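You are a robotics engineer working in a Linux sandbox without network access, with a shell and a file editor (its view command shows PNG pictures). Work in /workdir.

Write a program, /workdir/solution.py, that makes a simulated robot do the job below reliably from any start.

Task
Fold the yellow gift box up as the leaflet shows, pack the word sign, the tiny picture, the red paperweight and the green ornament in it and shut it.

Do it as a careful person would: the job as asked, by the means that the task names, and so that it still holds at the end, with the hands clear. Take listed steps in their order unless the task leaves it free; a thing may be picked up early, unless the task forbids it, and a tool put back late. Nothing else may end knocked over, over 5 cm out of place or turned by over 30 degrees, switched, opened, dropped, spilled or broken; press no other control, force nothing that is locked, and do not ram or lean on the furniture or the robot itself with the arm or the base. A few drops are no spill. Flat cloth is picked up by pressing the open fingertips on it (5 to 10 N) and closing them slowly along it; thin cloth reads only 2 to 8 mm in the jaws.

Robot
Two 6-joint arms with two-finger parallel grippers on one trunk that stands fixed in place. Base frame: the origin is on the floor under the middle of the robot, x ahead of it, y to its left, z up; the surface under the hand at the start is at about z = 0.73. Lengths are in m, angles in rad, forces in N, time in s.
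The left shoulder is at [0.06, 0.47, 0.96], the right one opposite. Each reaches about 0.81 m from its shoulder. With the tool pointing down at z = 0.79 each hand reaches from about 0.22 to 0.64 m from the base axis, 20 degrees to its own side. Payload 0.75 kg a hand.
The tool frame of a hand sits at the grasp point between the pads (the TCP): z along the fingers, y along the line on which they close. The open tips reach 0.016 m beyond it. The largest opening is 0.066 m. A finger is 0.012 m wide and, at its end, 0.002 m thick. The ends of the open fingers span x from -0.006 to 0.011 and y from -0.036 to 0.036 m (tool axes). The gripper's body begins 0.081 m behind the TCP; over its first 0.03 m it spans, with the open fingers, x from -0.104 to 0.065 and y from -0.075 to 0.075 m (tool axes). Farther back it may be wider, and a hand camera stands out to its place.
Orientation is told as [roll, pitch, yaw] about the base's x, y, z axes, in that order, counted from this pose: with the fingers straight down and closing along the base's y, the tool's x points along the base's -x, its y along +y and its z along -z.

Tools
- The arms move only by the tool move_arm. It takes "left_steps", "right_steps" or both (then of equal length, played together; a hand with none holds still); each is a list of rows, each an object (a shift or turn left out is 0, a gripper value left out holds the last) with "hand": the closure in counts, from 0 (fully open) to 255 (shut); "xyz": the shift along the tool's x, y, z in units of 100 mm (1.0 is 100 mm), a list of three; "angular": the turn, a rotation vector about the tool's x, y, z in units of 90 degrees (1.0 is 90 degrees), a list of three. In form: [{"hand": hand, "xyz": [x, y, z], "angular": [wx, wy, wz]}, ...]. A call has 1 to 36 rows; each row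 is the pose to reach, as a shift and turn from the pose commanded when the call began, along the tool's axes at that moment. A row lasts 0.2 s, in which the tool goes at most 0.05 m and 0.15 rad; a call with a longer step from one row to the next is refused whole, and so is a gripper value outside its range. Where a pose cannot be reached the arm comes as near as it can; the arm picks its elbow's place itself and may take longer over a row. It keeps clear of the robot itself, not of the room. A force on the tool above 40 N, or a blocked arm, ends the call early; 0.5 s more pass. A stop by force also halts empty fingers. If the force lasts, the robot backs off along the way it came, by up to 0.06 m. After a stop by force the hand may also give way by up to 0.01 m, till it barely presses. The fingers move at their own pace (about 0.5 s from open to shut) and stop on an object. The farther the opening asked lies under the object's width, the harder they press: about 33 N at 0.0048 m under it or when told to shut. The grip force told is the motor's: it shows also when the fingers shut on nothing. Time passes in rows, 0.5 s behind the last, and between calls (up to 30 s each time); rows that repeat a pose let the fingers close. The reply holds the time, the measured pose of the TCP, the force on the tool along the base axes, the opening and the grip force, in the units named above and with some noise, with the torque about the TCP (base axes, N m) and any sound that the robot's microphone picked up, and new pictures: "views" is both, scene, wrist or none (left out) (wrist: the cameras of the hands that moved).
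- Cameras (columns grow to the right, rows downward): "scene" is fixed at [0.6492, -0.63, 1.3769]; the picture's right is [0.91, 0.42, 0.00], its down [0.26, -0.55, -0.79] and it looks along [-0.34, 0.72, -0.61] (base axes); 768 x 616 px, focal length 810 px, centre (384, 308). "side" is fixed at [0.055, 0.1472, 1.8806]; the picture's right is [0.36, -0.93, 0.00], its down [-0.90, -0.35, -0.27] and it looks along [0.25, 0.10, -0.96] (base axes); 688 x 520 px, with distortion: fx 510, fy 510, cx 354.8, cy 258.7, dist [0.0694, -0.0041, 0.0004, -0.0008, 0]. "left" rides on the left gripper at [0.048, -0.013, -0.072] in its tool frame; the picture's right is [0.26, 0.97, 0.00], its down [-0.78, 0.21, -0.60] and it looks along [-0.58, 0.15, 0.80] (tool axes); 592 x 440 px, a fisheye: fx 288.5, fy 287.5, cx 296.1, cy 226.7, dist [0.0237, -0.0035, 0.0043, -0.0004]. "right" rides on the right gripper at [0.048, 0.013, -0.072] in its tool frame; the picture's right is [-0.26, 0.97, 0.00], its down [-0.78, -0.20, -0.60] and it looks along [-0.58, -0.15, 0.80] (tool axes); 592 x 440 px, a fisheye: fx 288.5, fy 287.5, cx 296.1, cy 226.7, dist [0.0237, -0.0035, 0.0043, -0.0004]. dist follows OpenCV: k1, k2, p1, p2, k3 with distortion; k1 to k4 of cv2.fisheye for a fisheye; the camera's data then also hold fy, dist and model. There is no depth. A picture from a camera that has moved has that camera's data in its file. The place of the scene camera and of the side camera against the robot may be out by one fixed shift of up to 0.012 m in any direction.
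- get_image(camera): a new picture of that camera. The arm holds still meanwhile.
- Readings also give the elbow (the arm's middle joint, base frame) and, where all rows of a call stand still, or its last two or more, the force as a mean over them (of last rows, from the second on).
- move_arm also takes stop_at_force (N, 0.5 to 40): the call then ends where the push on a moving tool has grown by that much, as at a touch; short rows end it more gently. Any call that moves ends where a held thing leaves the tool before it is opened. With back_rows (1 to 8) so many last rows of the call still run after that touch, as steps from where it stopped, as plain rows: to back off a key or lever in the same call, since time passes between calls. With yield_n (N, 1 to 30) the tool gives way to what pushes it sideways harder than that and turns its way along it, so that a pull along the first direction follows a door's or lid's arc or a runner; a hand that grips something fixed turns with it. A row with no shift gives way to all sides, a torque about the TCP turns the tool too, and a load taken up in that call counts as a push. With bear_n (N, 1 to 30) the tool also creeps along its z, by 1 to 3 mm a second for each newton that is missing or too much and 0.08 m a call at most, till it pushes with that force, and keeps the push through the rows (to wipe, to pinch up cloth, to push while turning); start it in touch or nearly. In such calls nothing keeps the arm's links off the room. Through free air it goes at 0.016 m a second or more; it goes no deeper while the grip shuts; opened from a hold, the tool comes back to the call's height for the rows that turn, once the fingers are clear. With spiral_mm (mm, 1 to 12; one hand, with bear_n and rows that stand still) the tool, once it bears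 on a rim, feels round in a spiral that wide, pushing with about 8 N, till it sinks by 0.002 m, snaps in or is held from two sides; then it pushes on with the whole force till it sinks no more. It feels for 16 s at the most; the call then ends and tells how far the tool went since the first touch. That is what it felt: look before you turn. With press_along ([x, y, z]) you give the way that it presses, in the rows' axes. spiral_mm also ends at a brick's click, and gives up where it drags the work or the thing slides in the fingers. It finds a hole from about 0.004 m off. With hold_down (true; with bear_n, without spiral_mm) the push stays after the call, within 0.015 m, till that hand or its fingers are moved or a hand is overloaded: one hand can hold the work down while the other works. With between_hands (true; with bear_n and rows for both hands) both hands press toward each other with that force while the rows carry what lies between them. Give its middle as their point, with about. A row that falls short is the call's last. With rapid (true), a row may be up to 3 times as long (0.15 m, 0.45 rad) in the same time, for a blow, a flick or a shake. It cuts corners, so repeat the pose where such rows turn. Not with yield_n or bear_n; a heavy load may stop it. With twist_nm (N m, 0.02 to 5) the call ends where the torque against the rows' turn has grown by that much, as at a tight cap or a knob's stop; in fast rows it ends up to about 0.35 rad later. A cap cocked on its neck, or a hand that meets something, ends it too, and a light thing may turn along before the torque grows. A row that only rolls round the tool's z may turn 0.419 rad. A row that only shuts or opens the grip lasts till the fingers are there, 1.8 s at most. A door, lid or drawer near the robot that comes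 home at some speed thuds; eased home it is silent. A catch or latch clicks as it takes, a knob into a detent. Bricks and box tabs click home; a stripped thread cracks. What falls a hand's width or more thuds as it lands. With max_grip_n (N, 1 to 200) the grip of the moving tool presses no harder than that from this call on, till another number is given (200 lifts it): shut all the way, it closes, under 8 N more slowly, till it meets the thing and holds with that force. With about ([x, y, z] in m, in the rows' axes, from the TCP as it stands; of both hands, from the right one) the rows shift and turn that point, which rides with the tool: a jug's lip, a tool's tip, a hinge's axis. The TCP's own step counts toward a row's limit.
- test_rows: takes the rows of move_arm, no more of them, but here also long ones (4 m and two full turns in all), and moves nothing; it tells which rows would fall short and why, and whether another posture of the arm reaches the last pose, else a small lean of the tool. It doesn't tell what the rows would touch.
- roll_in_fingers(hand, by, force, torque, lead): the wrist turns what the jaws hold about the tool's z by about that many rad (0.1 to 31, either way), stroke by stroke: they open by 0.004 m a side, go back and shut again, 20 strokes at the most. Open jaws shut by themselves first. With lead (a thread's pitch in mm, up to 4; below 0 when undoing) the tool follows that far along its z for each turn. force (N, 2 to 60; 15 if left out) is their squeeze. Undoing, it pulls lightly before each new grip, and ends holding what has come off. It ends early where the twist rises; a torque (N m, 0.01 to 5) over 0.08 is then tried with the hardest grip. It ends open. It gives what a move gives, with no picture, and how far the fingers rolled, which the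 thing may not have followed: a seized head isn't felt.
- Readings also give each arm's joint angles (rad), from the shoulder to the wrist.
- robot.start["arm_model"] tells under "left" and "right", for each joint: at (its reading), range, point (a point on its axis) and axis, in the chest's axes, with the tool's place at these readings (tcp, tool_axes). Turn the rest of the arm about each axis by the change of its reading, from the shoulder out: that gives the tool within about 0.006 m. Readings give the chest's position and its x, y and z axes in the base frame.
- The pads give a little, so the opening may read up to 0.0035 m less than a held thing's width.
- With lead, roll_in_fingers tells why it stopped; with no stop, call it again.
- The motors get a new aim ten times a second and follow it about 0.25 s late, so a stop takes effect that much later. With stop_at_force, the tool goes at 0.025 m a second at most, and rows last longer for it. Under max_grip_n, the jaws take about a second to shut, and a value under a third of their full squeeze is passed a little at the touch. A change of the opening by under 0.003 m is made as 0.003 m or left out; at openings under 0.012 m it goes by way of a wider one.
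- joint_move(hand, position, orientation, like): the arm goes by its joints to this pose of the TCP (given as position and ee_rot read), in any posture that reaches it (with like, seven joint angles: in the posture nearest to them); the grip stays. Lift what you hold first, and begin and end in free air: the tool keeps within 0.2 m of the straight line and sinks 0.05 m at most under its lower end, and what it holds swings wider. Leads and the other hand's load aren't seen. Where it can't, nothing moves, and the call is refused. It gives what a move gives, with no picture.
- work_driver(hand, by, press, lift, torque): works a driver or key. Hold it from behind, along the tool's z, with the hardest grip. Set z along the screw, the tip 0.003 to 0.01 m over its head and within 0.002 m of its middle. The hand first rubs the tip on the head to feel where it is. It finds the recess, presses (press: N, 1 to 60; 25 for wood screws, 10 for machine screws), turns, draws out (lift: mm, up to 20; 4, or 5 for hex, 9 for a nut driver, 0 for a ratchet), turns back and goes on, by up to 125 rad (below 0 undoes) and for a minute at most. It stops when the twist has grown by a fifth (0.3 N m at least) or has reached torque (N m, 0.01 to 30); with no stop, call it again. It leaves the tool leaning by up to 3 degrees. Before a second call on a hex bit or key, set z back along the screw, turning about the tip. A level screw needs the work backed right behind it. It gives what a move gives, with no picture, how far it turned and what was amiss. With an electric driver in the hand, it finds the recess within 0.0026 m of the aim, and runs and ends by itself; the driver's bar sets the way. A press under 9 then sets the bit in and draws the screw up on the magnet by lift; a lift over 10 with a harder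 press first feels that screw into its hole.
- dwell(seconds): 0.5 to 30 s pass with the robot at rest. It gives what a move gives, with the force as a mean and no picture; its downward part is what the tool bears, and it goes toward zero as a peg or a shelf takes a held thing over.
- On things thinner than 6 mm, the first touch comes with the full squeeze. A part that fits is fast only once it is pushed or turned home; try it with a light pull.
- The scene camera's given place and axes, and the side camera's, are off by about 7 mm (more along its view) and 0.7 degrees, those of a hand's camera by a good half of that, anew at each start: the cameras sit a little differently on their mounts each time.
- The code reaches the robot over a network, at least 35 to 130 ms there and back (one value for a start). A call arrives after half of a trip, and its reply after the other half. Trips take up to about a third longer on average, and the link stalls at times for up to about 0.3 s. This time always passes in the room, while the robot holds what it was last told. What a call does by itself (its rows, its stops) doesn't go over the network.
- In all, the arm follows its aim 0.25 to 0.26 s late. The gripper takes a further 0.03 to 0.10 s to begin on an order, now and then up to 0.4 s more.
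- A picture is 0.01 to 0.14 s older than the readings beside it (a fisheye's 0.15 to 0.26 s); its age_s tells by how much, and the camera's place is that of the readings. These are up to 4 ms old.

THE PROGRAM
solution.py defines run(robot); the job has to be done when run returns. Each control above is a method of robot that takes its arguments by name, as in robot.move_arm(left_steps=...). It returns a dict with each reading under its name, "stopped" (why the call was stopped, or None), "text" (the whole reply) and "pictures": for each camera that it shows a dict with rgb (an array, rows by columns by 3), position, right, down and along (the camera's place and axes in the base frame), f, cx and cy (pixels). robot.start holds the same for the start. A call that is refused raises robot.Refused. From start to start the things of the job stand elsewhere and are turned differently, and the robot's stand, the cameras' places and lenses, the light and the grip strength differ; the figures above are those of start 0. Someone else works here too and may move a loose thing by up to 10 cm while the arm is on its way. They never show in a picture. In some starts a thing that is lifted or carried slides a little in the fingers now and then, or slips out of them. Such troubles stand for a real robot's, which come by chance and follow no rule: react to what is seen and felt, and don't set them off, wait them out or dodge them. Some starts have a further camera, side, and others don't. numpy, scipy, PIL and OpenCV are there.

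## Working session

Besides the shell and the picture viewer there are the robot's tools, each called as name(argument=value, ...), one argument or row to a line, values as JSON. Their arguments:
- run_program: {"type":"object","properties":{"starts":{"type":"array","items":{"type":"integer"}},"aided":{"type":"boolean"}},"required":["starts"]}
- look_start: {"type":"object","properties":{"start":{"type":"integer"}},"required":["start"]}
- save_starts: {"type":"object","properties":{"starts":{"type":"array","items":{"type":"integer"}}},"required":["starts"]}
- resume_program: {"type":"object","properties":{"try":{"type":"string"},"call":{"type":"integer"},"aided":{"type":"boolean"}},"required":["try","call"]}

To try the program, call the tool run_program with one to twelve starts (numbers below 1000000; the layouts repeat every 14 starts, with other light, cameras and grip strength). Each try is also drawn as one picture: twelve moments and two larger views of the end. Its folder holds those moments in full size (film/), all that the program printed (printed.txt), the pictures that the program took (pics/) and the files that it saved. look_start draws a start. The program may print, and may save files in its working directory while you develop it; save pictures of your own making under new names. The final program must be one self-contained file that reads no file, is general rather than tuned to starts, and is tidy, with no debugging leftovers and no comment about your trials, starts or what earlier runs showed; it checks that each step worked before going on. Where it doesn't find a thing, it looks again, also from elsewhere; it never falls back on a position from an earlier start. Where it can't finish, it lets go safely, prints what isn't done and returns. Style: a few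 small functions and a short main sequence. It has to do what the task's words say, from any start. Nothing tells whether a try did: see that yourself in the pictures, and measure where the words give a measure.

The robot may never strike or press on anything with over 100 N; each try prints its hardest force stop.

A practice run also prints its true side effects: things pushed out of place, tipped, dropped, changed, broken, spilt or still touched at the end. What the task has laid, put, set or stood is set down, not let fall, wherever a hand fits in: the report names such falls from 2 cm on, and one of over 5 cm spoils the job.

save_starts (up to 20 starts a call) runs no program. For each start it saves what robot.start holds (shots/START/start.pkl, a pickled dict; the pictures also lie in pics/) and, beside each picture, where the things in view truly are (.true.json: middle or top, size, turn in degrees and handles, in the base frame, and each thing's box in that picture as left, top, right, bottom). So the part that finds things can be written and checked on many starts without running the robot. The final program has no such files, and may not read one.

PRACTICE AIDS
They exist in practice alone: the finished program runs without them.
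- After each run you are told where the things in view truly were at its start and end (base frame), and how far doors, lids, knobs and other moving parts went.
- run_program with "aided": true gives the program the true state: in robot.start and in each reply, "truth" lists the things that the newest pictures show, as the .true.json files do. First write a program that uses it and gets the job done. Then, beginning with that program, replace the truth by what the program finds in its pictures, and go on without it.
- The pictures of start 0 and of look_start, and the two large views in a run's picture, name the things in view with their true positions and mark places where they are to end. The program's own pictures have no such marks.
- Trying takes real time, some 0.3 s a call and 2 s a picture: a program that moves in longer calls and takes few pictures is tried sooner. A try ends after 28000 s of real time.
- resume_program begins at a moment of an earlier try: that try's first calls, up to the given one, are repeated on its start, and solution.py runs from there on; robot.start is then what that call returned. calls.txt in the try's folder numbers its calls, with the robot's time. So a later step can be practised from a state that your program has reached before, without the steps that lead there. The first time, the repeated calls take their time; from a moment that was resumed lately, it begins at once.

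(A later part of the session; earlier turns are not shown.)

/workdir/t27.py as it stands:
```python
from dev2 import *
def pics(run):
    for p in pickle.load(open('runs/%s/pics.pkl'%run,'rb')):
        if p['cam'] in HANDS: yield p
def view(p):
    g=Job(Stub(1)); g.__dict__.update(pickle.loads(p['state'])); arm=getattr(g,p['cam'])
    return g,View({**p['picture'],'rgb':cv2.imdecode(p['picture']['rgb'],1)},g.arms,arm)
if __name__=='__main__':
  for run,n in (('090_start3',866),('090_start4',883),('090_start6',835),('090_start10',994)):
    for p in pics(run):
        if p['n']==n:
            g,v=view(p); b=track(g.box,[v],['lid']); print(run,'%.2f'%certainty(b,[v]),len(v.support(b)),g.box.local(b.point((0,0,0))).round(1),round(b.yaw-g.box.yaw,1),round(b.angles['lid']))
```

View /workdir/runs/096_start121/film.png

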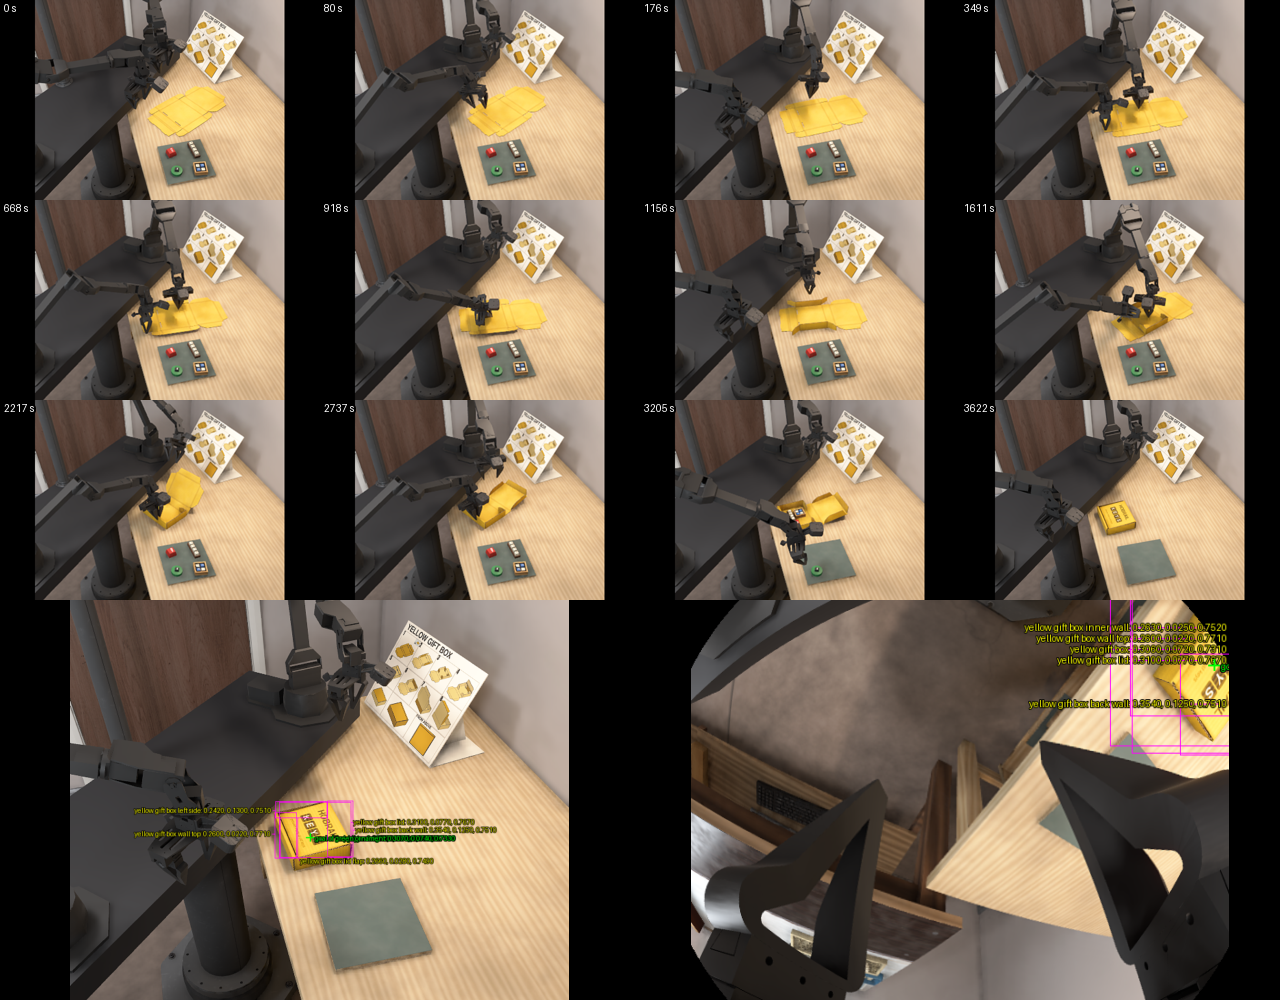

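View /workdir/runs/096_start117/film.png

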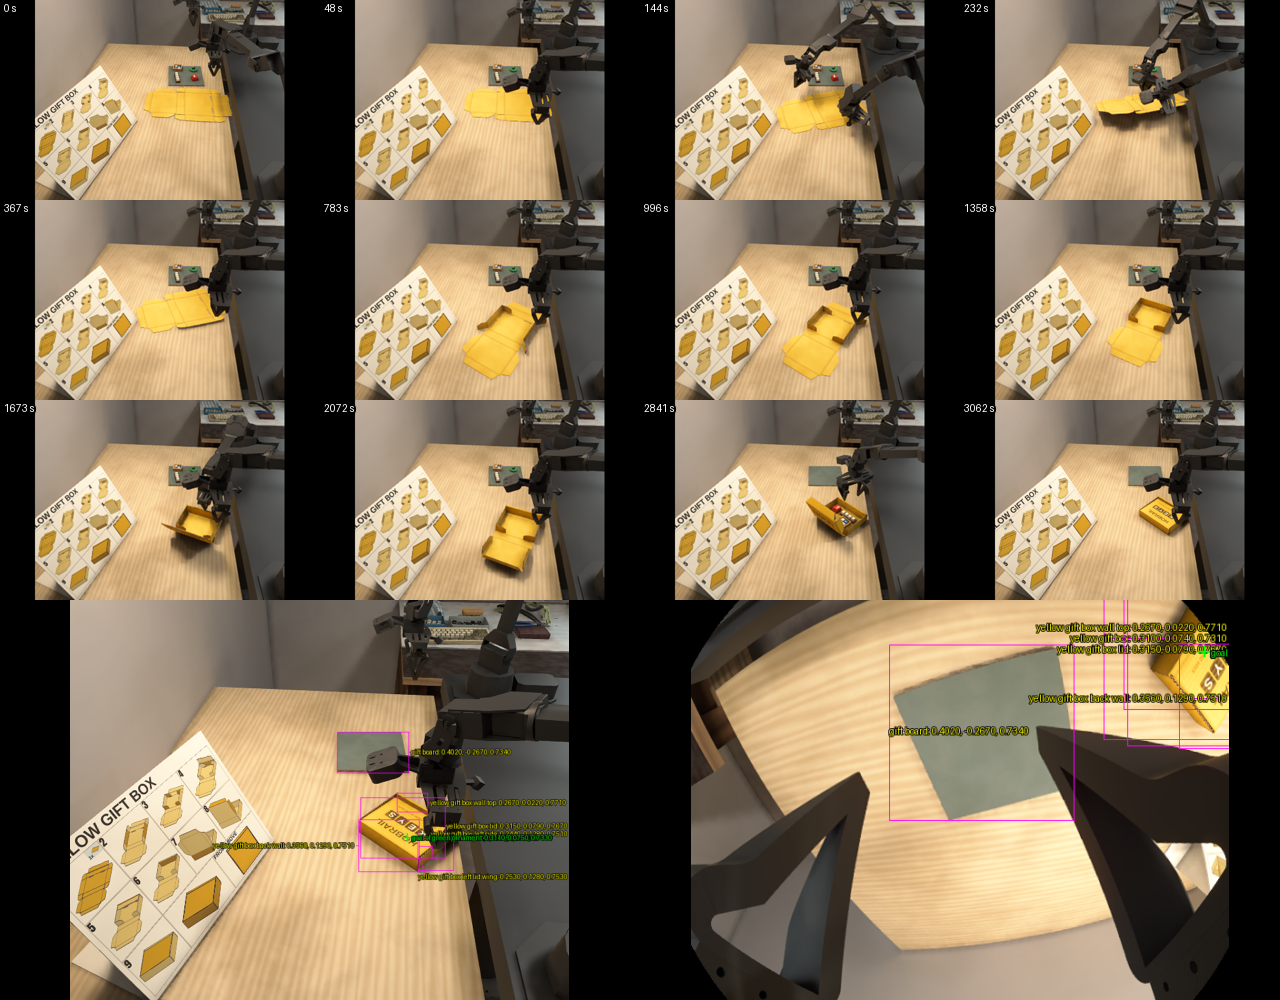

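View /workdir/runs/096_start120/film.png

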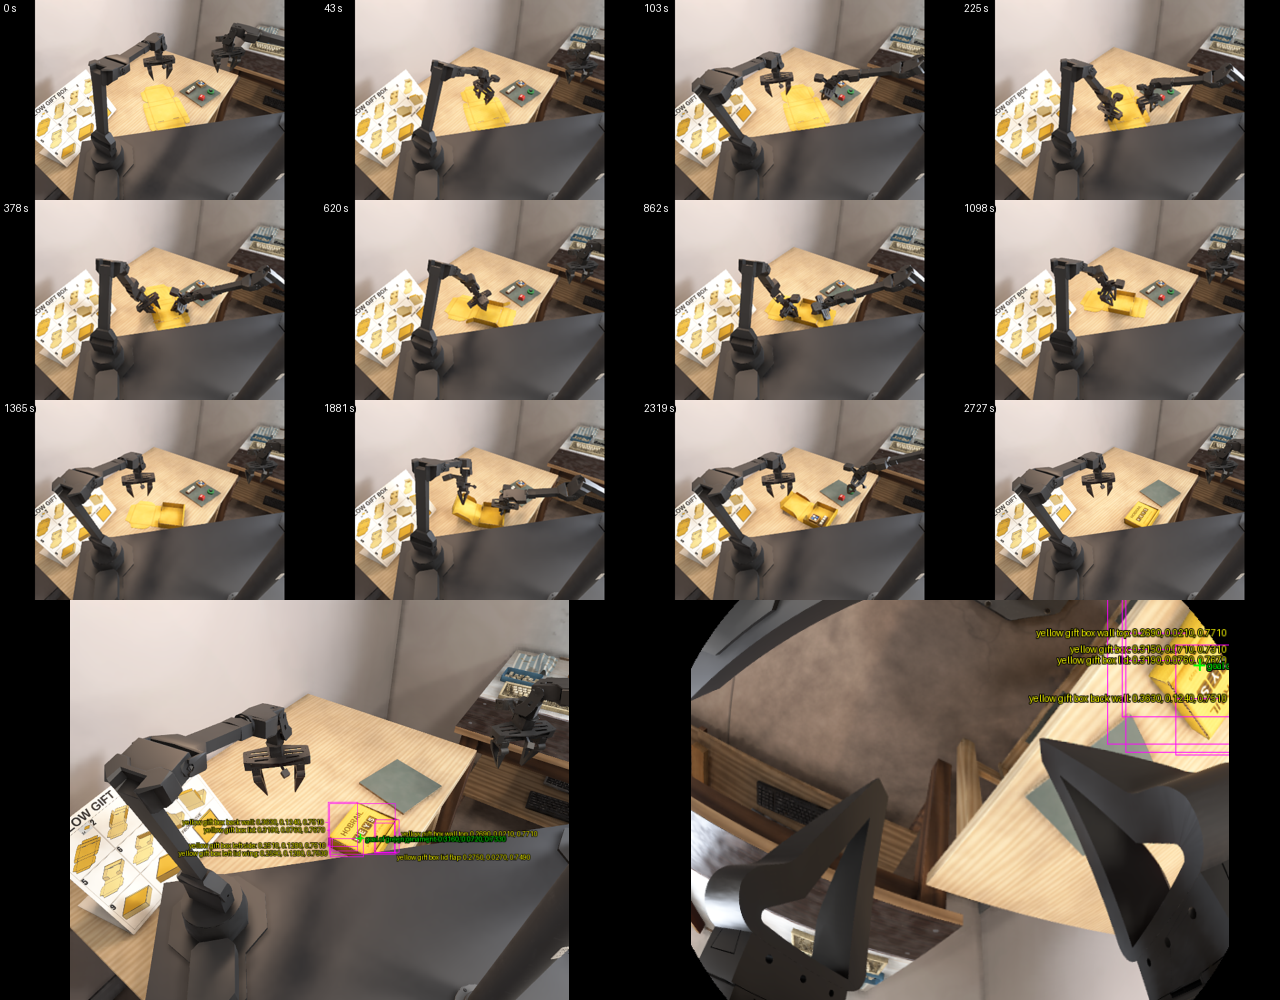

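```bash
cd /workdir && timeout 200 python3 t43.py; diff box_095.py box.py
```

```text
('green ornament', 'box') 8 old [0.33 0.34 0.35 0.38 0.4 ] new [0.34 0.34 0.35 0.4  0.46] diff [-0.    0.06] mm [0.  2.  3.5]
('green ornament', 'out') 4 old [0.36 0.36 0.37 0.46 0.5 ] new [0.36 0.36 0.37 0.46 0.5 ] diff [0. 0.] mm [0. 0. 0.]
('red paperweight', 'box') 8 old [0.1  0.11 0.19 0.3  0.41] new [0.11 0.19 0.29 0.41 0.41] diff [0.01 0.21] mm [ 4.  22.  30.3]
('red paperweight', 'out') 5 old [0.56 0.58 0.63 0.69 0.69] new [0.56 0.58 0.63 0.69 0.69] diff [0. 0.] mm [0. 0. 0.]
('tiny picture', 'box') 12 old [0.05 0.12 0.2  0.59 0.64] new [0.05 0.14 0.2  0.59 0.64] diff [0.   0.05] mm [ 0.   1.5 47. ]
('tiny picture', 'false') 16 old [0.07 0.11 0.15 0.22 0.24] new [0.02 0.07 0.15 0.22 0.25] diff [-0.22  0.05] mm [0. 0. 0.]
('tiny picture', 'out') 4 old [0.38 0.38 0.39 0.43 0.44] new [0.38 0.38 0.39 0.43 0.44] diff [0. 0.] mm [0. 0. 0.]
('word sign', 'box') 4 old [0.15 0.17 0.25 0.43 0.48] new [0.15 0.17 0.35 0.5  0.51] diff [0.  0.2] mm [0.3 0.5 0.5]
('word sign', 'false') 19 old [0.11 0.12 0.18 0.25 0.27] new [0.04 0.05 0.2  0.25 0.27] diff [-0.08  0.07] mm [0. 0. 0.]
('word sign', 'out') 9 old [0.25 0.31 0.38 0.53 0.54] new [0.25 0.31 0.38 0.53 0.54] diff [0. 0.] mm [0. 0. 0.]
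828a829,838
> def neighbours(gift, tones, cell):
>     """Where the red or the green of another gift shows, which may stand close by and hide a part of this one."""
>     red, blue, _ = np.moveaxis(tones, -1, 0)
>     vivid = dict(red=(red > 0.44) & (blue > -0.3), green=(red < -0.22) & (blue < -0.15))
>     mask = np.uint8(np.any([mask for colour, mask in vivid.items() if colour not in dict(gift.parts)], 0))
>     for change, mm in ((cv2.erode, 2), (cv2.dilate, 10), (cv2.erode, 6)):
>         mask = change(mask, square(1 + 2 * int(mm / cell)))
>     return mask > 0
> 
> 
835,836c845,847
<     shown = sample(view.clear, uv) > 0.5
<     tones = sample(view.tones, uv) * shown[..., None]
---
>     tones = sample(view.tones, uv)
>     shown = (sample(view.clear, uv) > 0.5) & ~neighbours(gift, tones, cell)
>     tones = tones * shown[..., None]
1524,1525c1535,1536
< def gripping(place, spin, pitch, roll, opening):
<     """The tool's pose for a gift that stands at a place."""
---
> def gripping(place, spin, pitch, roll, along, opening):
>     """The tool's pose for a gift that stands at a place, some way (mm) along it from its middle."""
1527c1538
<     aside = turn(Z, spin) @ Y * -10 * sin(roll)
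---
>     aside = turn(Z, spin) @ (X * along - Y * 10 * sin(roll))
1544c1555
<     def grips(arm, place, pitch, rolls, opening):
---
>     def grips(arm, place, pitch, rolls, along, opening):
1546c1557
<             T = gripping(place, spin, pitch, roll, opening)
---
>             T = gripping(place, spin, pitch, roll, along, opening)
1553c1564,1566
<     for arm, pitch in product(job.arms, (0, 10, -10, 20, -20, 30, -30)):
---
>     crowded = clearance(gripping(job.gifts[name], 0, 0, 0, 0, gift.width + 22), gift.width + 22, things.data) < 3
>     spots = (0, 14, -14, 27, -27) if crowded and gift.length > gift.width else (0,)
>     for arm, pitch, along in product(job.arms, (0, 10, -10, 20, -20, 30, -30), spots):
1555,1557c1568,1570
<             grips(arm, job.gifts[name], pitch, rolls, min(gift.width + 22, OPEN)),
<             grips(arm, slot, pitch, (0, 6, -6, 12, -12), gift.width + 7)))
<         worth = min(take[0], put[0]) + (take[0] + put[0]) / 10 - abs(pitch) / 8 - 12 * (arm is job.left)
---
>             grips(arm, job.gifts[name], pitch, rolls, along, min(gift.width + 22, OPEN)),
>             grips(arm, slot, pitch, (0, 6, -6, 12, -12), along, gift.width + 7)))
>         worth = min(take[0], put[0]) + (take[0] + put[0]) / 10 - abs(pitch) / 8 - abs(along) / 8 - 12 * (arm is job.left)
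1578,1579c1591,1592
<     """Looks for a gift around a place; if it is not there, more widely and from elsewhere."""
<     gift, arm = GIFTS[name], job.right
---
>     """Looks for a gift around a place; if it is not there, more widely and from elsewhere. Weak sightings that agree add up."""
>     gift, arm, sightings = GIFTS[name], job.right, []
1583c1596
<         if reach > 40 and place.score > 0.25:
---
>         if reach > 40 and place.score > 0.2:
1585c1598,1599
<         if place.score > (0.26 if place.floor == CARD else 0.32):
---
>         support = sum(other.score for other in sightings if gap(other.T, place.T)[0] < 0.008) * (place.score > 0.18)
>         if place.score + support / 5 > (0.26 if place.floor == CARD else 0.32):
1587a1602
>         sightings.append(place)
```

```bash
cd /workdir && cp box.py solution.py && cp box.py box_097.py && python3 -c "import solution" && grep -nE "open\(|pickle|truth|imwrite|import " solution.py; free -m | head -2
```

```text
6:import re
7:from collections import namedtuple
8:from contextlib import suppress
9:from itertools import product
11:import cv2
12:import numpy as np
13:from numpy.linalg import inv, norm
14:from scipy.ndimage import distance_transform_edt, gaussian_filter, gaussian_filter1d, map_coordinates, maximum_filter1d
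15:from scipy.spatial import cKDTree
16:from scipy.spatial.transform import Rotation
               total        used        free      shared  buff/cache   available
Mem:            3984         389        3040          13         801        3595
```

run_program(
  starts=[114,128,129,130,131,132,133,134,135,136],
  aided=false,
)

```text
start 114: the program ran to its end; ended at 3021 s after 1003 calls; force stops 0; side effects: none; picture: runs/097_start114/film.png
truly, at the start (base frame, m): yellow gift box middle [0.311, 0.103, 0.731], turned -35.0 degrees; word sign middle [0.566, -0.016, 0.75], turned -58.0 degrees; yellow gift box inside top [0.312, 0.104, 0.733], turned -35.0 degrees; tiny picture middle [0.607, -0.11, 0.748], turned -72.0 degrees; red paperweight middle [0.474, -0.056, 0.751], turned -50.0 degrees; green ornament middle [0.516, -0.141, 0.75], turned -84.0 degrees; yellow gift box back wall middle [0.363, 0.177, 0.731], turned to -0.0 degrees (shut 90.0, open 0.0); yellow gift box left back ear middle [0.277, 0.237, 0.731], turned to 0.0 degrees (shut 90.0, open 0.0); yellow gift box left side middle [0.225, 0.164, 0.731], turned to 0.0 degrees (shut 90.0, open 0.0); yellow gift box lid middle [0.412, 0.246, 0.731], turned to 0.0 degrees (shut 90.0, open 0.0); yellow gift box right back ear middle [0.448, 0.116, 0.731], turned to 0.0 degrees (shut 90.0, open 0.0); yellow gift box right side middle [0.397, 0.042, 0.731], turned to 0.0 degrees (shut 90.0, open 0.0); yellow gift box front wall middle [0.259, 0.029, 0.731], turned to -0.0 degrees (shut 90.0, open 0.0); yellow gift box right front ear middle [0.344, -0.032, 0.731], turned to 0.0 degrees (shut 90.0, open 0.0); yellow gift box left lid wing middle [0.335, 0.303,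 0.731], turned to 0.0 degrees (shut 90.0, open 0.0); yellow gift box left front ear middle [0.173, 0.089, 0.731], turned to 0.0 degrees (shut 90.0, open 0.0)
truly, at the end (base frame, m): yellow gift box middle [0.319, 0.075, 0.731], turned -42.0 degrees; word sign middle [0.292, 0.075, 0.744], turned -42.0 degrees; yellow gift box inside top [0.321, 0.076, 0.733], turned -42.0 degrees; tiny picture middle [0.317, 0.115, 0.742], turned -44.0 degrees; red paperweight middle [0.341, 0.032, 0.745], turned 136.0 degrees; green ornament middle [0.368, 0.075, 0.744], turned 77.0 degrees; yellow gift box left back ear middle [0.318, 0.168, 0.751], turned to 89.3 degrees (shut 90.0, open 0.0); yellow gift box left lid wing middle [0.264, 0.132, 0.753], turned to 95.0 degrees (shut 90.0, open 0.0); yellow gift box left side middle [0.256, 0.132, 0.751], turned to 89.7 degrees (shut 90.0, open 0.0); yellow gift box back wall middle [0.367, 0.128, 0.751], turned to 87.0 degrees (shut 90.0, open 0.0); yellow gift box lid middle [0.324, 0.08, 0.767], turned to 95.9 degrees (shut 90.0, open 0.0); yellow gift box left front ear middle [0.229, 0.066, 0.751], turned to 89.5 degrees (shut 90.0, open 0.0); yellow gift box right back ear middle [0.412, 0.083, 0.751], turned to 89.3 degrees (shut 90.0, open 0.0); yellow gift box wall top middle [0.274, 0.025, 0.771], turned to 83.7 degrees (shut 90.0, open 0.0); yellow gift box lid flap middle [0.279, 0.031, 0.749], turned to 81.6 degrees (shut 90.0, open 0.0); yellow gift box inner wall middle [0.276, 0.027, 0.752], turned to 96.7 degrees (shut 90.0, open 0.0)
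truly, parts that move: yellow gift box back wall turns from 90 (shut) to 0 (open) degrees: -0 at the start, -0.8 to 90.6 on the way, 87 at the end; yellow gift box left back ear turns from 90 (shut) to 0 (open) degrees: 0 at the start, -70.7 to 148.4 on the way, 89.3 at the end; yellow gift box left side turns from 90 (shut) to 0 (open) degrees: 0 at the start, -0.1 to 158 on the way, 89.7 at the end; yellow gift box lid turns from 90 (shut) to 0 (open) degrees: 0 at the start, -0.2 to 95.9 on the way, 95.9 at the end; yellow gift box right back ear turns from 90 (shut) to 0 (open) degrees: 0 at the start, -28.8 to 147.5 on the way, 89.3 at the end; yellow gift box right side turns from 90 (shut) to 0 (open) degrees: 0 at the start, -0.1 to 146.6 on the way, 89.7 at the end; yellow gift box front wall turns from 90 (shut) to 0 (open) degrees: -0 at the start, -0 to 91.8 on the way, 89.4 at the end; yellow gift box right front ear turns from 90 (shut) to 0 (open) degrees: 0 at the start, -28.8 to 150.1 on the way, 89.5 at the end

start 128: the program ran to its end; ended at 2901 s after 990 calls; force stops 0; side effects: none; picture: runs/097_start128/film.png
truly, at the start (base frame, m): yellow gift box middle [0.311, 0.103, 0.731], turned -35.0 degrees; word sign middle [0.566, -0.016, 0.75], turned -58.0 degrees; yellow gift box inside top [0.312, 0.104, 0.733], turned -35.0 degrees; tiny picture middle [0.607, -0.11, 0.748], turned -72.0 degrees; red paperweight middle [0.474, -0.056, 0.751], turned -50.0 degrees; green ornament middle [0.516, -0.141, 0.75], turned -84.0 degrees; yellow gift box back wall middle [0.363, 0.177, 0.731], turned to -0.0 degrees (shut 90.0, open 0.0); yellow gift box right back ear middle [0.448, 0.116, 0.731], turned to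 0.0 degrees (shut 90.0, open 0.0); yellow gift box right side middle [0.397, 0.042, 0.731], turned to 0.0 degrees (shut 90.0, open 0.0); yellow gift box lid middle [0.412, 0.246, 0.731], turned to 0.0 degrees (shut 90.0, open 0.0); yellow gift box right lid wing middle [0.492, 0.193, 0.731], turned to 0.0 degrees (shut 90.0, open 0.0); yellow gift box left back ear middle [0.277, 0.237, 0.731], turned to 0.0 degrees (shut 90.0, open 0.0); yellow gift box left side middle [0.225, 0.164, 0.731], turned to 0.0 degrees (shut 90.0, open 0.0); yellow gift box left lid wing middle [0.336, 0.303, 0.731], turned to 0.0 degrees (shut 90.0, open 0.0); yellow gift box front wall middle [0.259, 0.029, 0.731], turned to -0.0 degrees (shut 90.0, open 0.0); yellow gift box right front ear middle [0.344, -0.032, 0.731], turned to 0.0 degrees (shut 90.0, open 0.0)
truly, at the end (base frame, m): yellow gift box middle [0.316, 0.072, 0.731], turned -43.0 degrees; word sign middle [0.286, 0.068, 0.744], turned -43.0 degrees; yellow gift box inside top [0.317, 0.073, 0.733], turned -43.0 degrees; tiny picture middle [0.317, 0.113, 0.742], turned -44.0 degrees; red paperweight middle [0.334, 0.031, 0.745], turned -134.0 degrees; green ornament middle [0.367, 0.075, 0.744], turned 78.0 degrees; yellow gift box left back ear middle [0.316, 0.164, 0.751], turned to 89.3 degrees (shut 90.0, open 0.0); yellow gift box left lid wing middle [0.261, 0.13, 0.753], turned to 92.9 degrees (shut 90.0, open 0.0); yellow gift box left side middle [0.254, 0.13, 0.751], turned to 89.6 degrees (shut 90.0, open 0.0); yellow gift box back wall middle [0.365, 0.124, 0.751], turned to 87.5 degrees (shut 90.0, open 0.0); yellow gift box lid middle [0.321, 0.077, 0.767], turned to 95.4 degrees (shut 90.0, open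 0.0); yellow gift box left front ear middle [0.225, 0.065, 0.751], turned to 89.5 degrees (shut 90.0, open 0.0); yellow gift box right back ear middle [0.409, 0.078, 0.751], turned to 89.3 degrees (shut 90.0, open 0.0); yellow gift box wall top middle [0.27, 0.022, 0.771], turned to 79.6 degrees (shut 90.0, open 0.0); yellow gift box lid flap middle [0.276, 0.028, 0.749], turned to 84.2 degrees (shut 90.0, open 0.0); yellow gift box inner wall middle [0.273, 0.025, 0.753], turned to 99.2 degrees (shut 90.0, open 0.0)
truly, parts that move: yellow gift box back wall turns from 90 (shut) to 0 (open) degrees: -0 at the start, -1 to 90.6 on the way, 87.5 at the end; yellow gift box right back ear turns from 90 (shut) to 0 (open) degrees: 0 at the start, -72.5 to 150.6 on the way, 89.3 at the end; yellow gift box right side turns from 90 (shut) to 0 (open) degrees: 0 at the start, -0.1 to 158.5 on the way, 89.6 at the end; yellow gift box lid turns from 90 (shut) to 0 (open) degrees: 0 at the start, -0.2 to 95.4 on the way, 95.4 at the end; yellow gift box right lid wing turns from 90 (shut) to 0 (open) degrees: 0 at the start, -0.2 to 172 on the way, 102.6 at the end; yellow gift box left back ear turns from 90 (shut) to 0 (open) degrees: 0 at the start, -69.2 to 144 on the way, 89.3 at the end; yellow gift box left side turns from 90 (shut) to 0 (open) degrees: 0 at the start, -0.1 to 157.5 on the way, 89.6 at the end; yellow gift box left lid wing turns from 90 (shut) to 0 (open) degrees: 0 at the start, -0.1 to 156.5 on the way, 92.9 at the end

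start 129: the program ran to its end; ended at 2777 s after 953 calls; force stops 0; side effects: none; picture: runs/097_start129/film.png
truly, at the start (base frame, m): yellow gift box middle [0.287, 0.104, 0.731], turned -31.0 degrees; word sign middle [0.517, -0.06, 0.75], turned -41.0 degrees; yellow gift box inside top [0.288, 0.105, 0.733], turned -31.0 degrees; tiny picture middle [0.584, -0.138, 0.748], turned -55.0 degrees; red paperweight middle [0.441, -0.125, 0.751], turned -33.0 degrees; green ornament middle [0.506, -0.194, 0.75], turned -67.0 degrees; yellow gift box right side middle [0.378, 0.05, 0.731], turned to 0.0 degrees (shut 90.0, open 0.0); yellow gift box back wall middle [0.333, 0.182, 0.731], turned to -0.0 degrees (shut 90.0, open 0.0); yellow gift box right back ear middle [0.423, 0.128, 0.731], turned to 0.0 degrees (shut 90.0, open 0.0); yellow gift box front wall middle [0.241, 0.026, 0.731], turned to -0.0 degrees (shut 90.0, open 0.0); yellow gift box right front ear middle [0.331, -0.028, 0.731], turned to 0.0 degrees (shut 90.0, open 0.0); yellow gift box lid middle [0.376, 0.255, 0.731], turned to 0.0 degrees (shut 90.0, open 0.0); yellow gift box wall top middle [0.229, 0.006, 0.731], turned to -0.0 degrees (shut 90.0, open 0.0); yellow gift box left side middle [0.196, 0.157, 0.731], turned to 0.0 degrees (shut 90.0, open 0.0); yellow gift box right lid wing middle [0.46, 0.208, 0.731], turned to 0.0 degrees (shut 90.0, open 0.0); yellow gift box left back ear middle [0.242, 0.234, 0.731], turned to 0.0 degrees (shut 90.0, open 0.0)
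truly, at the end (base frame, m): yellow gift box middle [0.314, 0.067, 0.731], turned -42.0 degrees; word sign middle [0.285, 0.064, 0.744], turned 137.0 degrees; yellow gift box inside top [0.315, 0.068, 0.733], turned -42.0 degrees; tiny picture middle [0.312, 0.104, 0.742], turned -44.0 degrees; red paperweight middle [0.334, 0.019, 0.745], turned 46.0 degrees; green ornament middle [0.362, 0.063, 0.744], turned 148.0 degrees; yellow gift box left back ear middle [0.313, 0.159, 0.751], turned to 89.4 degrees (shut 90.0, open 0.0); yellow gift box left lid wing middle [0.258, 0.124, 0.753], turned to 94.0 degrees (shut 90.0, open 0.0); yellow gift box left side middle [0.251, 0.124, 0.751], turned to 89.7 degrees (shut 90.0, open 0.0); yellow gift box back wall middle [0.362, 0.12, 0.751], turned to 87.0 degrees (shut 90.0, open 0.0); yellow gift box lid middle [0.319, 0.072, 0.767], turned to 95.9 degrees (shut 90.0, open 0.0); yellow gift box right back ear middle [0.406, 0.074, 0.751], turned to 89.3 degrees (shut 90.0, open 0.0); yellow gift box left front ear middle [0.223, 0.058, 0.751], turned to 89.5 degrees (shut 90.0, open 0.0); yellow gift box wall top middle [0.268, 0.017, 0.771], turned to 81.3 degrees (shut 90.0, open 0.0); yellow gift box lid flap middle [0.274, 0.023, 0.749], turned to 83.6 degrees (shut 90.0, open 0.0); yellow gift box inner wall middle [0.271, 0.02, 0.752], turned to 97.6 degrees (shut 90.0, open 0.0)
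truly, parts that move: yellow gift box right side turns from 90 (shut) to 0 (open) degrees: 0 at the start, -0.1 to 159.6 on the way, 89.7 at the end; yellow gift box back wall turns from 90 (shut) to 0 (open) degrees: -0 at the start, -0.5 to 90.6 on the way, 87 at the end; yellow gift box right back ear turns from 90 (shut) to 0 (open) degrees: 0 at the start, -75.8 to 150.4 on the way, 89.3 at the end; yellow gift box front wall turns from 90 (shut) to 0 (open) degrees: -0 at the start, -0.1 to 91.7 on the way, 89.3 at the end; yellow gift box right front ear turns from 90 (shut) to 0 (open) degrees: 0 at the start, -75.8 to 132 on the way, 89.5 at the end; yellow gift box lid turns from 90 (shut) to 0 (open) degrees: 0 at the start, -0.1 to 95.9 on the way, 95.9 at the end; yellow gift box wall top turns from 90 (shut) to 0 (open) degrees: -0 at the start, -0 to 95 on the way, 81.3 at the end; yellow gift box left side turns from 90 (shut) to 0 (open) degrees: 0 at the start, -0.1 to 159.3 on the way, 89.7 at the end

start 130: the program ran to its end; ended at 3018 s after 1033 calls; force stops 0; side effects: none; picture: runs/097_start130/film.png
truly, at the start (base frame, m): yellow gift box middle [0.311, 0.161, 0.731], turned -33.0 degrees; word sign middle [0.598, -0.034, 0.75], turned -64.0 degrees; yellow gift box inside top [0.312, 0.163, 0.733], turned -33.0 degrees; tiny picture middle [0.629, -0.131, 0.748], turned -78.0 degrees; red paperweight middle [0.503, -0.064, 0.751], turned -56.0 degrees; green ornament middle [0.536, -0.153, 0.75], turned -90.0 degrees; yellow gift box back wall middle [0.361, 0.237, 0.731], turned to -0.0 degrees (shut 90.0, open 0.0); yellow gift box right back ear middle [0.448, 0.179, 0.731], turned to 0.0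 degrees (shut 90.0, open 0.0); yellow gift box right side middle [0.399, 0.104, 0.731], turned to 0.0 degrees (shut 90.0, open 0.0); yellow gift box lid middle [0.407, 0.308, 0.731], turned to 0.0 degrees (shut 90.0, open 0.0); yellow gift box left back ear middle [0.273, 0.294, 0.731], turned to 0.0 degrees (shut 90.0, open 0.0); yellow gift box right lid wing middle [0.488, 0.258, 0.731], turned to 0.0 degrees (shut 90.0, open 0.0); yellow gift box left side middle [0.223, 0.219, 0.731], turned to 0.0 degrees (shut 90.0, open 0.0); yellow gift box front wall middle [0.262, 0.086, 0.731], turned to -0.0 degrees (shut 90.0, open 0.0); gift board middle [0.565, -0.088, 0.734], turned -70.0 degrees; yellow gift box right front ear middle [0.349, 0.027, 0.731], turned to 0.0 degrees (shut 90.0, open 0.0)
truly, at the end (base frame, m): yellow gift box middle [0.311, 0.059, 0.731], turned -38.0 degrees; word sign middle [0.279, 0.05, 0.744], turned -38.0 degrees; yellow gift box inside top [0.312, 0.06, 0.733], turned -38.0 degrees; tiny picture middle [0.31, 0.099, 0.742], turned -38.0 degrees; red paperweight middle [0.339, 0.014, 0.745], turned -38.0 degrees; green ornament middle [0.36, 0.061, 0.744], turned 46.0 degrees; yellow gift box left back ear middle [0.303, 0.151, 0.751], turned to 89.5 degrees (shut 90.0, open 0.0); yellow gift box left lid wing middle [0.251, 0.113, 0.753], turned to 92.0 degrees (shut 90.0, open 0.0); yellow gift box back wall middle [0.356, 0.115, 0.751], turned to 87.1 degrees (shut 90.0, open 0.0); yellow gift box left side middle [0.244, 0.112, 0.751], turned to 89.7 degrees (shut 90.0, open 0.0); yellow gift box lid middle [0.315, 0.064, 0.767], turned to 95.8 degrees (shut 90.0, open 0.0); yellow gift box right back ear middle [0.402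, 0.072, 0.751], turned to 89.6 degrees (shut 90.0, open 0.0); yellow gift box right front ear middle [0.317, -0.032, 0.751], turned to 89.5 degrees (shut 90.0, open 0.0); yellow gift box left front ear middle [0.221, 0.044, 0.751], turned to 89.5 degrees (shut 90.0, open 0.0); yellow gift box wall top middle [0.269, 0.006, 0.771], turned to 80.8 degrees (shut 90.0, open 0.0); yellow gift box lid flap middle [0.274, 0.012, 0.749], turned to 83.6 degrees (shut 90.0, open 0.0)
truly, parts that move: yellow gift box back wall turns from 90 (shut) to 0 (open) degrees: -0 at the start, -0.4 to 90.6 on the way, 87.1 at the end; yellow gift box right back ear turns from 90 (shut) to 0 (open) degrees: 0 at the start, -41 to 149.4 on the way, 89.6 at the end; yellow gift box right side turns from 90 (shut) to 0 (open) degrees: 0 at the start, -0.1 to 149.4 on the way, 89.7 at the end; yellow gift box lid turns from 90 (shut) to 0 (open) degrees: 0 at the start, -0.1 to 95.8 on the way, 95.8 at the end; yellow gift box left back ear turns from 90 (shut) to 0 (open) degrees: 0 at the start, -57.5 to 144 on the way, 89.5 at the end; yellow gift box right lid wing turns from 90 (shut) to 0 (open) degrees: 0 at the start, 0 to 172 on the way, 101 at the end; yellow gift box left side turns from 90 (shut) to 0 (open) degrees: 0 at the start, -0.1 to 153.9 on the way, 89.7 at the end; yellow gift box front wall turns from 90 (shut) to 0 (open) degrees: -0 at the start, -0.1 to 91.4 on the way, 89.3 at the end

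start 131: the program ran to its end; ended at 2998 s after 1023 calls; force stops 0; side effects: none; picture: runs/097_start131/film.png
truly, at the start (base frame, m): yellow gift box middle [0.329, -0.023, 0.731], turned -89.0 degrees; word sign middle [0.449, -0.223, 0.75], turned -79.0 degrees; yellow gift box inside top [0.331, -0.023, 0.733], turned -89.0 degrees; tiny picture middle [0.452, -0.325, 0.748], turned -93.0 degrees; red paperweight middle [0.349, -0.226, 0.751], turned -71.0 degrees; green ornament middle [0.357, -0.321, 0.75], turned -105.0 degrees; yellow gift box front wall middle [0.239, -0.026, 0.731], turned to -0.0 degrees (shut 90.0, open 0.0); yellow gift box wall top middle [0.216, -0.026, 0.731], turned to -0.0 degrees (shut 90.0, open 0.0); yellow gift box inner wall middle [0.193, -0.027, 0.731], turned to -0.0 degrees (shut 90.0, open 0.0); yellow gift box right side middle [0.332, -0.128, 0.731], turned to 0.0 degrees (shut 90.0, open 0.0); yellow gift box right front ear middle [0.24, -0.13, 0.731], turned to 0.0 degrees (shut 90.0, open 0.0); yellow gift box left side middle [0.326, 0.082, 0.731], turned to 0.0 degrees (shut 90.0, open 0.0); yellow gift box left front ear middle [0.235, 0.079, 0.731], turned to 0.0 degrees (shut 90.0, open 0.0); yellow gift box back wall middle [0.419, -0.021, 0.731], turned to -0.0 degrees (shut 90.0, open 0.0); yellow gift box right back ear middle [0.421, -0.126, 0.731], turned to 0.0 degrees (shut 90.0, open 0.0); yellow gift box left back ear middle [0.416, 0.084, 0.731], turned to 0.0 degrees (shut 90.0, open 0.0)
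truly, at the end (base frame, m): yellow gift box middle [0.313, 0.073, 0.731], turned -40.0 degrees; word sign middle [0.282, 0.07, 0.744], turned 138.0 degrees; yellow gift box inside top [0.314, 0.074, 0.733], turned -40.0 degrees; tiny picture middle [0.309, 0.116, 0.742], turned -134.0 degrees; red paperweight middle [0.338, 0.028, 0.745], turned 50.0 degrees; green ornament middle [0.358, 0.07, 0.744], turned -18.0 degrees; gift board middle [0.388, -0.265, 0.734], turned -87.0 degrees; yellow gift box left back ear middle [0.308, 0.165, 0.751], turned to 89.3 degrees (shut 90.0, open 0.0); yellow gift box left lid wing middle [0.256, 0.127, 0.753], turned to 98.3 degrees (shut 90.0, open 0.0); yellow gift box left side middle [0.248, 0.128, 0.751], turned to 89.7 degrees (shut 90.0, open 0.0); yellow gift box back wall middle [0.359, 0.128, 0.751], turned to 87.1 degrees (shut 90.0, open 0.0); yellow gift box lid middle [0.318, 0.078, 0.767], turned to 95.8 degrees (shut 90.0, open 0.0); yellow gift box right back ear middle [0.405, 0.084, 0.751], turned to 89.3 degrees (shut 90.0, open 0.0); yellow gift box left front ear middle [0.223, 0.06, 0.751], turned to 89.5 degrees (shut 90.0, open 0.0); yellow gift box wall top middle [0.27, 0.021, 0.771], turned to 77.3 degrees (shut 90.0, open 0.0); yellow gift box lid flap middle [0.275, 0.027, 0.749], turned to 83.6 degrees (shut 90.0, open 0.0)
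truly, parts that move: yellow gift box front wall turns from 90 (shut) to 0 (open) degrees: -0 at the start, -0 to 91.7 on the way, 89.4 at the end; yellow gift box wall top turns from 90 (shut) to 0 (open) degrees: -0 at the start, -0 to 91.6 on the way, 77.3 at the end; yellow gift box inner wall turns from 90 (shut) to 0 (open) degrees: -0 at the start, -0 to 110.6 on the way, 101.4 at the end; yellow gift box right side turns from 90 (shut) to 0 (open) degrees: 0 at the start, -0.1 to 158.8 on the way, 90 at the end; yellow gift box right front ear turns from 90 (shut) to 0 (open) degrees: 0 at the start, -73.5 to 152.7 on the way, 89.5 at the end; yellow gift box left side turns from 90 (shut) to 0 (open) degrees: 0 at the start, -0.1 to 159 on the way, 89.7 at the end; yellow gift box left front ear turns from 90 (shut) to 0 (open) degrees: 0 at the start, -73.9 to 159.6 on the way, 89.5 at the end; yellow gift box back wall turns from 90 (shut) to 0 (open) degrees: -0 at the start, -0.5 to 90.6 on the way, 87.1 at the end
tiny picture: it is not in the hand
lid: the box is not where it was

start 132: the program ran to its end; ended at 3191 s after 1092 calls; force stops 0; side effects: none; picture: runs/097_start132/film.png
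truly, at the start (base frame, m): yellow gift box middle [0.335, 0.173, 0.731], turned -9.0 degrees; word sign middle [0.516, -0.043, 0.75], turned -36.0 degrees; yellow gift box inside top [0.335, 0.175, 0.733], turned -9.0 degrees; tiny picture middle [0.588, -0.115, 0.748], turned -50.0 degrees; red paperweight middle [0.445, -0.113, 0.751], turned -28.0 degrees; green ornament middle [0.515, -0.177, 0.75], turned -62.0 degrees; gift board middle [0.512, -0.107, 0.734], turned -42.0 degrees; yellow gift box inner wall middle [0.314, 0.039, 0.731], turned to 0.0 degrees (shut 90.0, open 0.0); yellow gift box right front ear middle [0.425, 0.067, 0.731], turned to 0.0 degrees (shut 90.0, open 0.0); yellow gift box wall top middle [0.318, 0.061, 0.731], turned to -0.0 degrees (shut 90.0, open 0.0); yellow gift box front wall middle [0.321, 0.084, 0.731], turned to -0.0 degrees (shut 90.0, open 0.0); yellow gift box left side middle [0.231, 0.189, 0.731], turned to 0.0 degrees (shut 90.0, open 0.0); yellow gift box left front ear middle [0.217, 0.099, 0.731], turned to 0.0 degrees (shut 90.0, open 0.0); yellow gift box right side middle [0.439, 0.157, 0.731], turned to 0.0 degrees (shut 90.0, open 0.0); yellow gift box back wall middle [0.349, 0.263, 0.731], turned to -0.0 degrees (shut 90.0, open 0.0); yellow gift box left back ear middle [0.245, 0.278, 0.731], turned to 0.0 degrees (shut 90.0, open 0.0)
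truly, at the end (base frame, m): yellow gift box middle [0.314, 0.072, 0.731], turned -42.0 degrees; word sign middle [0.286, 0.073, 0.744], turned 138.0 degrees; yellow gift box inside top [0.315, 0.074, 0.733], turned -42.0 degrees; tiny picture middle [0.311, 0.111, 0.742], turned -43.0 degrees; red paperweight middle [0.336, 0.027, 0.745], turned 139.0 degrees; green ornament middle [0.362, 0.073, 0.744], turned 37.0 degrees; yellow gift box left back ear middle [0.312, 0.165, 0.751], turned to 89.5 degrees (shut 90.0, open 0.0); yellow gift box left lid wing middle [0.258, 0.13, 0.753], turned to 91.8 degrees (shut 90.0, open 0.0); yellow gift box left side middle [0.25, 0.129, 0.751], turned to 89.7 degrees (shut 90.0, open 0.0); yellow gift box back wall middle [0.362, 0.126, 0.751], turned to 87.0 degrees (shut 90.0, open 0.0); yellow gift box lid middle [0.319, 0.077, 0.767], turned to 95.8 degrees (shut 90.0, open 0.0); yellow gift box right back ear middle [0.406, 0.08, 0.751], turned to 89.3 degrees (shut 90.0, open 0.0); yellow gift box left front ear middle [0.223, 0.063, 0.751], turned to 89.5 degrees (shut 90.0, open 0.0); yellow gift box wall top middle [0.269, 0.022, 0.771], turned to 78.5 degrees (shut 90.0, open 0.0); yellow gift box lid flap middle [0.274, 0.028, 0.749], turned to 83.6 degrees (shut 90.0, open 0.0); yellow gift box inner wall middle [0.271, 0.025, 0.753], turned to 100.2 degrees (shut 90.0, open 0.0)
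truly, parts that move: yellow gift box inner wall turns from 90 (shut) to 0 (open) degrees: 0 at the start, 0 to 111.1 on the way, 100.2 at the end; yellow gift box right front ear turns from 90 (shut) to 0 (open) degrees: 0 at the start, -74.5 to 156.3 on the way, 89.5 at the end; yellow gift box wall top turns from 90 (shut) to 0 (open) degrees: -0 at the start, -0 to 89.1 on the way, 78.5 at the end; yellow gift box front wall turns from 90 (shut) to 0 (open) degrees: -0 at the start, -0.7 to 91.8 on the way, 89.4 at the end; yellow gift box left side turns from 90 (shut) to 0 (open) degrees: 0 at the start, -0.1 to 155.1 on the way, 89.7 at the end; yellow gift box left front ear turns from 90 (shut) to 0 (open) degrees: 0 at the start, -61.6 to 159.7 on the way, 89.5 at the end; yellow gift box right side turns from 90 (shut) to 0 (open) degrees: 0 at the start, -0.1 to 159.2 on the way, 90.4 at the end; yellow gift box back wall turns from 90 (shut) to 0 (open) degrees: -0 at the start, -1.3 to 90.6 on the way, 87 at the end
red paperweight: it is not in the hand

start 133: the program ran to its end; ended at 3056 s after 1022 calls; force stops 0; side effects: none; picture: runs/097_start133/film.png
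truly, at the start (base frame, m): yellow gift box middle [0.352, 0.197, 0.731], turned -55.0 degrees; word sign middle [0.506, -0.021, 0.75], turned -32.0 degrees; yellow gift box inside top [0.353, 0.198, 0.733], turned -55.0 degrees; tiny picture middle [0.583, -0.088, 0.748], turned -46.0 degrees; red paperweight middle [0.44, -0.096, 0.751], turned -24.0 degrees; green ornament middle [0.515, -0.155, 0.75], turned -58.0 degrees; yellow gift box front wall middle [0.278, 0.146, 0.731], turned to -0.0 degrees (shut 90.0, open 0.0); yellow gift box wall top middle [0.259, 0.133, 0.731], turned to -0.0 degrees (shut 90.0, open 0.0); yellow gift box right front ear middle [0.336, 0.059, 0.731], turned to 0.0 degrees (shut 90.0, open 0.0); yellow gift box right side middle [0.412, 0.111, 0.731], turned to 0.0 degrees (shut 90.0, open 0.0); yellow gift box inner wall middle [0.24, 0.12, 0.731], turned to 0.0 degrees (shut 90.0, open 0.0); yellow gift box left front ear middle [0.217, 0.232, 0.731], turned to 0.0 degrees (shut 90.0, open 0.0); yellow gift box back wall middle [0.426, 0.248, 0.731], turned to -0.0 degrees (shut 90.0, open 0.0); yellow gift box left side middle [0.292, 0.284, 0.731], turned to 0.0 degrees (shut 90.0, open 0.0); yellow gift box right back ear middle [0.485, 0.162, 0.731], turned to 0.0 degrees (shut 90.0, open 0.0); gift board middle [0.506, -0.085, 0.734], turned -38.0 degrees
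truly, at the end (base frame, m): yellow gift box middle [0.31, 0.066, 0.731], turned -42.0 degrees; word sign middle [0.279, 0.064, 0.744], turned 137.0 degrees; yellow gift box inside top [0.312, 0.067, 0.733], turned -42.0 degrees; tiny picture middle [0.31, 0.107, 0.742], turned -42.0 degrees; red paperweight middle [0.332, 0.026, 0.745], turned -132.0 degrees; green ornament middle [0.362, 0.068, 0.744], turned 99.0 degrees; yellow gift box left back ear middle [0.309, 0.159, 0.751], turned to 89.4 degrees (shut 90.0, open 0.0); yellow gift box left lid wing middle [0.255, 0.124, 0.753], turned to 94.3 degrees (shut 90.0, open 0.0); yellow gift box left side middle [0.247, 0.124, 0.751], turned to 89.7 degrees (shut 90.0, open 0.0); yellow gift box back wall middle [0.358, 0.119, 0.751], turned to 87.0 degrees (shut 90.0, open 0.0); yellow gift box lid middle [0.315, 0.071, 0.767], turned to 95.8 degrees (shut 90.0, open 0.0); yellow gift box right back ear middle [0.402, 0.074, 0.75], turned to 89.3 degrees (shut 90.0, open 0.0); yellow gift box left front ear middle [0.22, 0.057, 0.751], turned to 89.5 degrees (shut 90.0, open 0.0); yellow gift box wall top middle [0.265, 0.016, 0.771], turned to 80.5 degrees (shut 90.0, open 0.0); yellow gift box right front ear middle [0.311, -0.025, 0.75], turned to 89.5 degrees (shut 90.0, open 0.0); yellow gift box lid flap middle [0.271, 0.022, 0.749], turned to 83.6 degrees (shut 90.0, open 0.0)
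truly, parts that move: yellow gift box front wall turns from 90 (shut) to 0 (open) degrees: -0 at the start, -0 to 92 on the way, 89.3 at the end; yellow gift box wall top turns from 90 (shut) to 0 (open) degrees: -0 at the start, -0.2 to 90 on the way, 80.5 at the end; yellow gift box right front ear turns from 90 (shut) to 0 (open) degrees: 0 at the start, -77.2 to 164.6 on the way, 89.5 at the end; yellow gift box right side turns from 90 (shut) to 0 (open) degrees: 0 at the start, -0.1 to 160 on the way, 91.1 at the end; yellow gift box inner wall turns from 90 (shut) to 0 (open) degrees: 0 at the start, 0 to 110.7 on the way, 98.3 at the end; yellow gift box left front ear turns from 90 (shut) to 0 (open) degrees: 0 at the start, -72 to 158 on the way, 89.5 at the end; yellow gift box back wall turns from 90 (shut) to 0 (open) degrees: -0 at the start, -0.5 to 90.6 on the way, 87 at the end; yellow gift box left side turns from 90 (shut) to 0 (open) degrees: 0 at the start, -0.2 to 158.4 on the way, 89.7 at the end

start 134: the program ran to its end; ended at 2695 s after 926 calls; force stops 0; side effects: none; picture: runs/097_start134/film.png
truly, at the start (base frame, m): yellow gift box middle [0.382, 0.159, 0.731], turned -84.0 degrees; word sign middle [0.541, -0.05, 0.75], turned -53.0 degrees; yellow gift box inside top [0.384, 0.159, 0.733], turned -84.0 degrees; tiny picture middle [0.589, -0.14, 0.748], turned -67.0 degrees; red paperweight middle [0.453, -0.096, 0.751], turned -45.0 degrees; green ornament middle [0.501, -0.178, 0.75], turned -79.0 degrees; yellow gift box left side middle [0.371, 0.264, 0.731], turned to 0.0 degrees (shut 90.0, open 0.0); yellow gift box front wall middle [0.292, 0.149, 0.731], turned to -0.0 degrees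 (shut 90.0, open 0.0); yellow gift box back wall middle [0.472, 0.169, 0.731], turned to -0.0 degrees (shut 90.0, open 0.0); yellow gift box left front ear middle [0.28, 0.254, 0.731], turned to 0.0 degrees (shut 90.0, open 0.0); yellow gift box wall top middle [0.27, 0.147, 0.731], turned to -0.0 degrees (shut 90.0, open 0.0); yellow gift box left back ear middle [0.46, 0.273, 0.731], turned to 0.0 degrees (shut 90.0, open 0.0); yellow gift box inner wall middle [0.247, 0.145, 0.731], turned to 0.0 degrees (shut 90.0, open 0.0); yellow gift box right side middle [0.393, 0.055, 0.731], turned to 0.0 degrees (shut 90.0, open 0.0); yellow gift box right front ear middle [0.302, 0.045, 0.731], turned to 0.0 degrees (shut 90.0, open 0.0); yellow gift box right back ear middle [0.482, 0.065, 0.731], turned to 0.0 degrees (shut 90.0, open 0.0)
truly, at the end (base frame, m): yellow gift box middle [0.32, 0.07, 0.731], turned -43.0 degrees; word sign middle [0.29, 0.068, 0.744], turned 135.0 degrees; yellow gift box inside top [0.322, 0.072, 0.733], turned -43.0 degrees; tiny picture middle [0.316, 0.108, 0.742], turned -44.0 degrees; red paperweight middle [0.338, 0.026, 0.745], turned -134.0 degrees; green ornament middle [0.371, 0.069, 0.744], turned 169.0 degrees; yellow gift box left back ear middle [0.319, 0.163, 0.751], turned to 90.0 degrees (shut 90.0, open 0.0); yellow gift box left lid wing middle [0.265, 0.128, 0.753], turned to 95.6 degrees (shut 90.0, open 0.0); yellow gift box left side middle [0.257, 0.128, 0.751], turned to 89.6 degrees (shut 90.0, open 0.0); yellow gift box back wall middle [0.369, 0.123, 0.751], turned to 87.5 degrees (shut 90.0, open 0.0); yellow gift box lid middle [0.325, 0.075, 0.767], turned to 95.4 degrees (shut 90.0, open 0.0); yellow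 gift box right back ear middle [0.413, 0.077, 0.751], turned to 89.3 degrees (shut 90.0, open 0.0); yellow gift box left front ear middle [0.23, 0.062, 0.751], turned to 89.5 degrees (shut 90.0, open 0.0); yellow gift box wall top middle [0.275, 0.021, 0.771], turned to 82.0 degrees (shut 90.0, open 0.0); yellow gift box lid flap middle [0.28, 0.027, 0.749], turned to 84.1 degrees (shut 90.0, open 0.0); yellow gift box inner wall middle [0.277, 0.023, 0.752], turned to 96.9 degrees (shut 90.0, open 0.0)
truly, parts that move: yellow gift box left side turns from 90 (shut) to 0 (open) degrees: 0 at the start, -0.2 to 157 on the way, 89.6 at the end; yellow gift box front wall turns from 90 (shut) to 0 (open) degrees: -0 at the start, -0 to 91.3 on the way, 89.3 at the end; yellow gift box back wall turns from 90 (shut) to 0 (open) degrees: -0 at the start, -0.6 to 90.6 on the way, 87.5 at the end; yellow gift box left front ear turns from 90 (shut) to 0 (open) degrees: 0 at the start, -67.5 to 156.2 on the way, 89.5 at the end; yellow gift box wall top turns from 90 (shut) to 0 (open) degrees: -0 at the start, -0 to 93.1 on the way, 82 at the end; yellow gift box left back ear turns from 90 (shut) to 0 (open) degrees: 0 at the start, -67.5 to 144.5 on the way, 90 at the end; yellow gift box inner wall turns from 90 (shut) to 0 (open) degrees: 0 at the start, 0 to 109 on the way, 96.9 at the end; yellow gift box right side turns from 90 (shut) to 0 (open) degrees: 0 at the start, -0.1 to 153.9 on the way, 89.6 at the end

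start 135: the program ran to its end; ended at 3549 s after 1257 calls; force stops 1, the hardest at 40 N; side effects: none; picture: runs/097_start135/film.png
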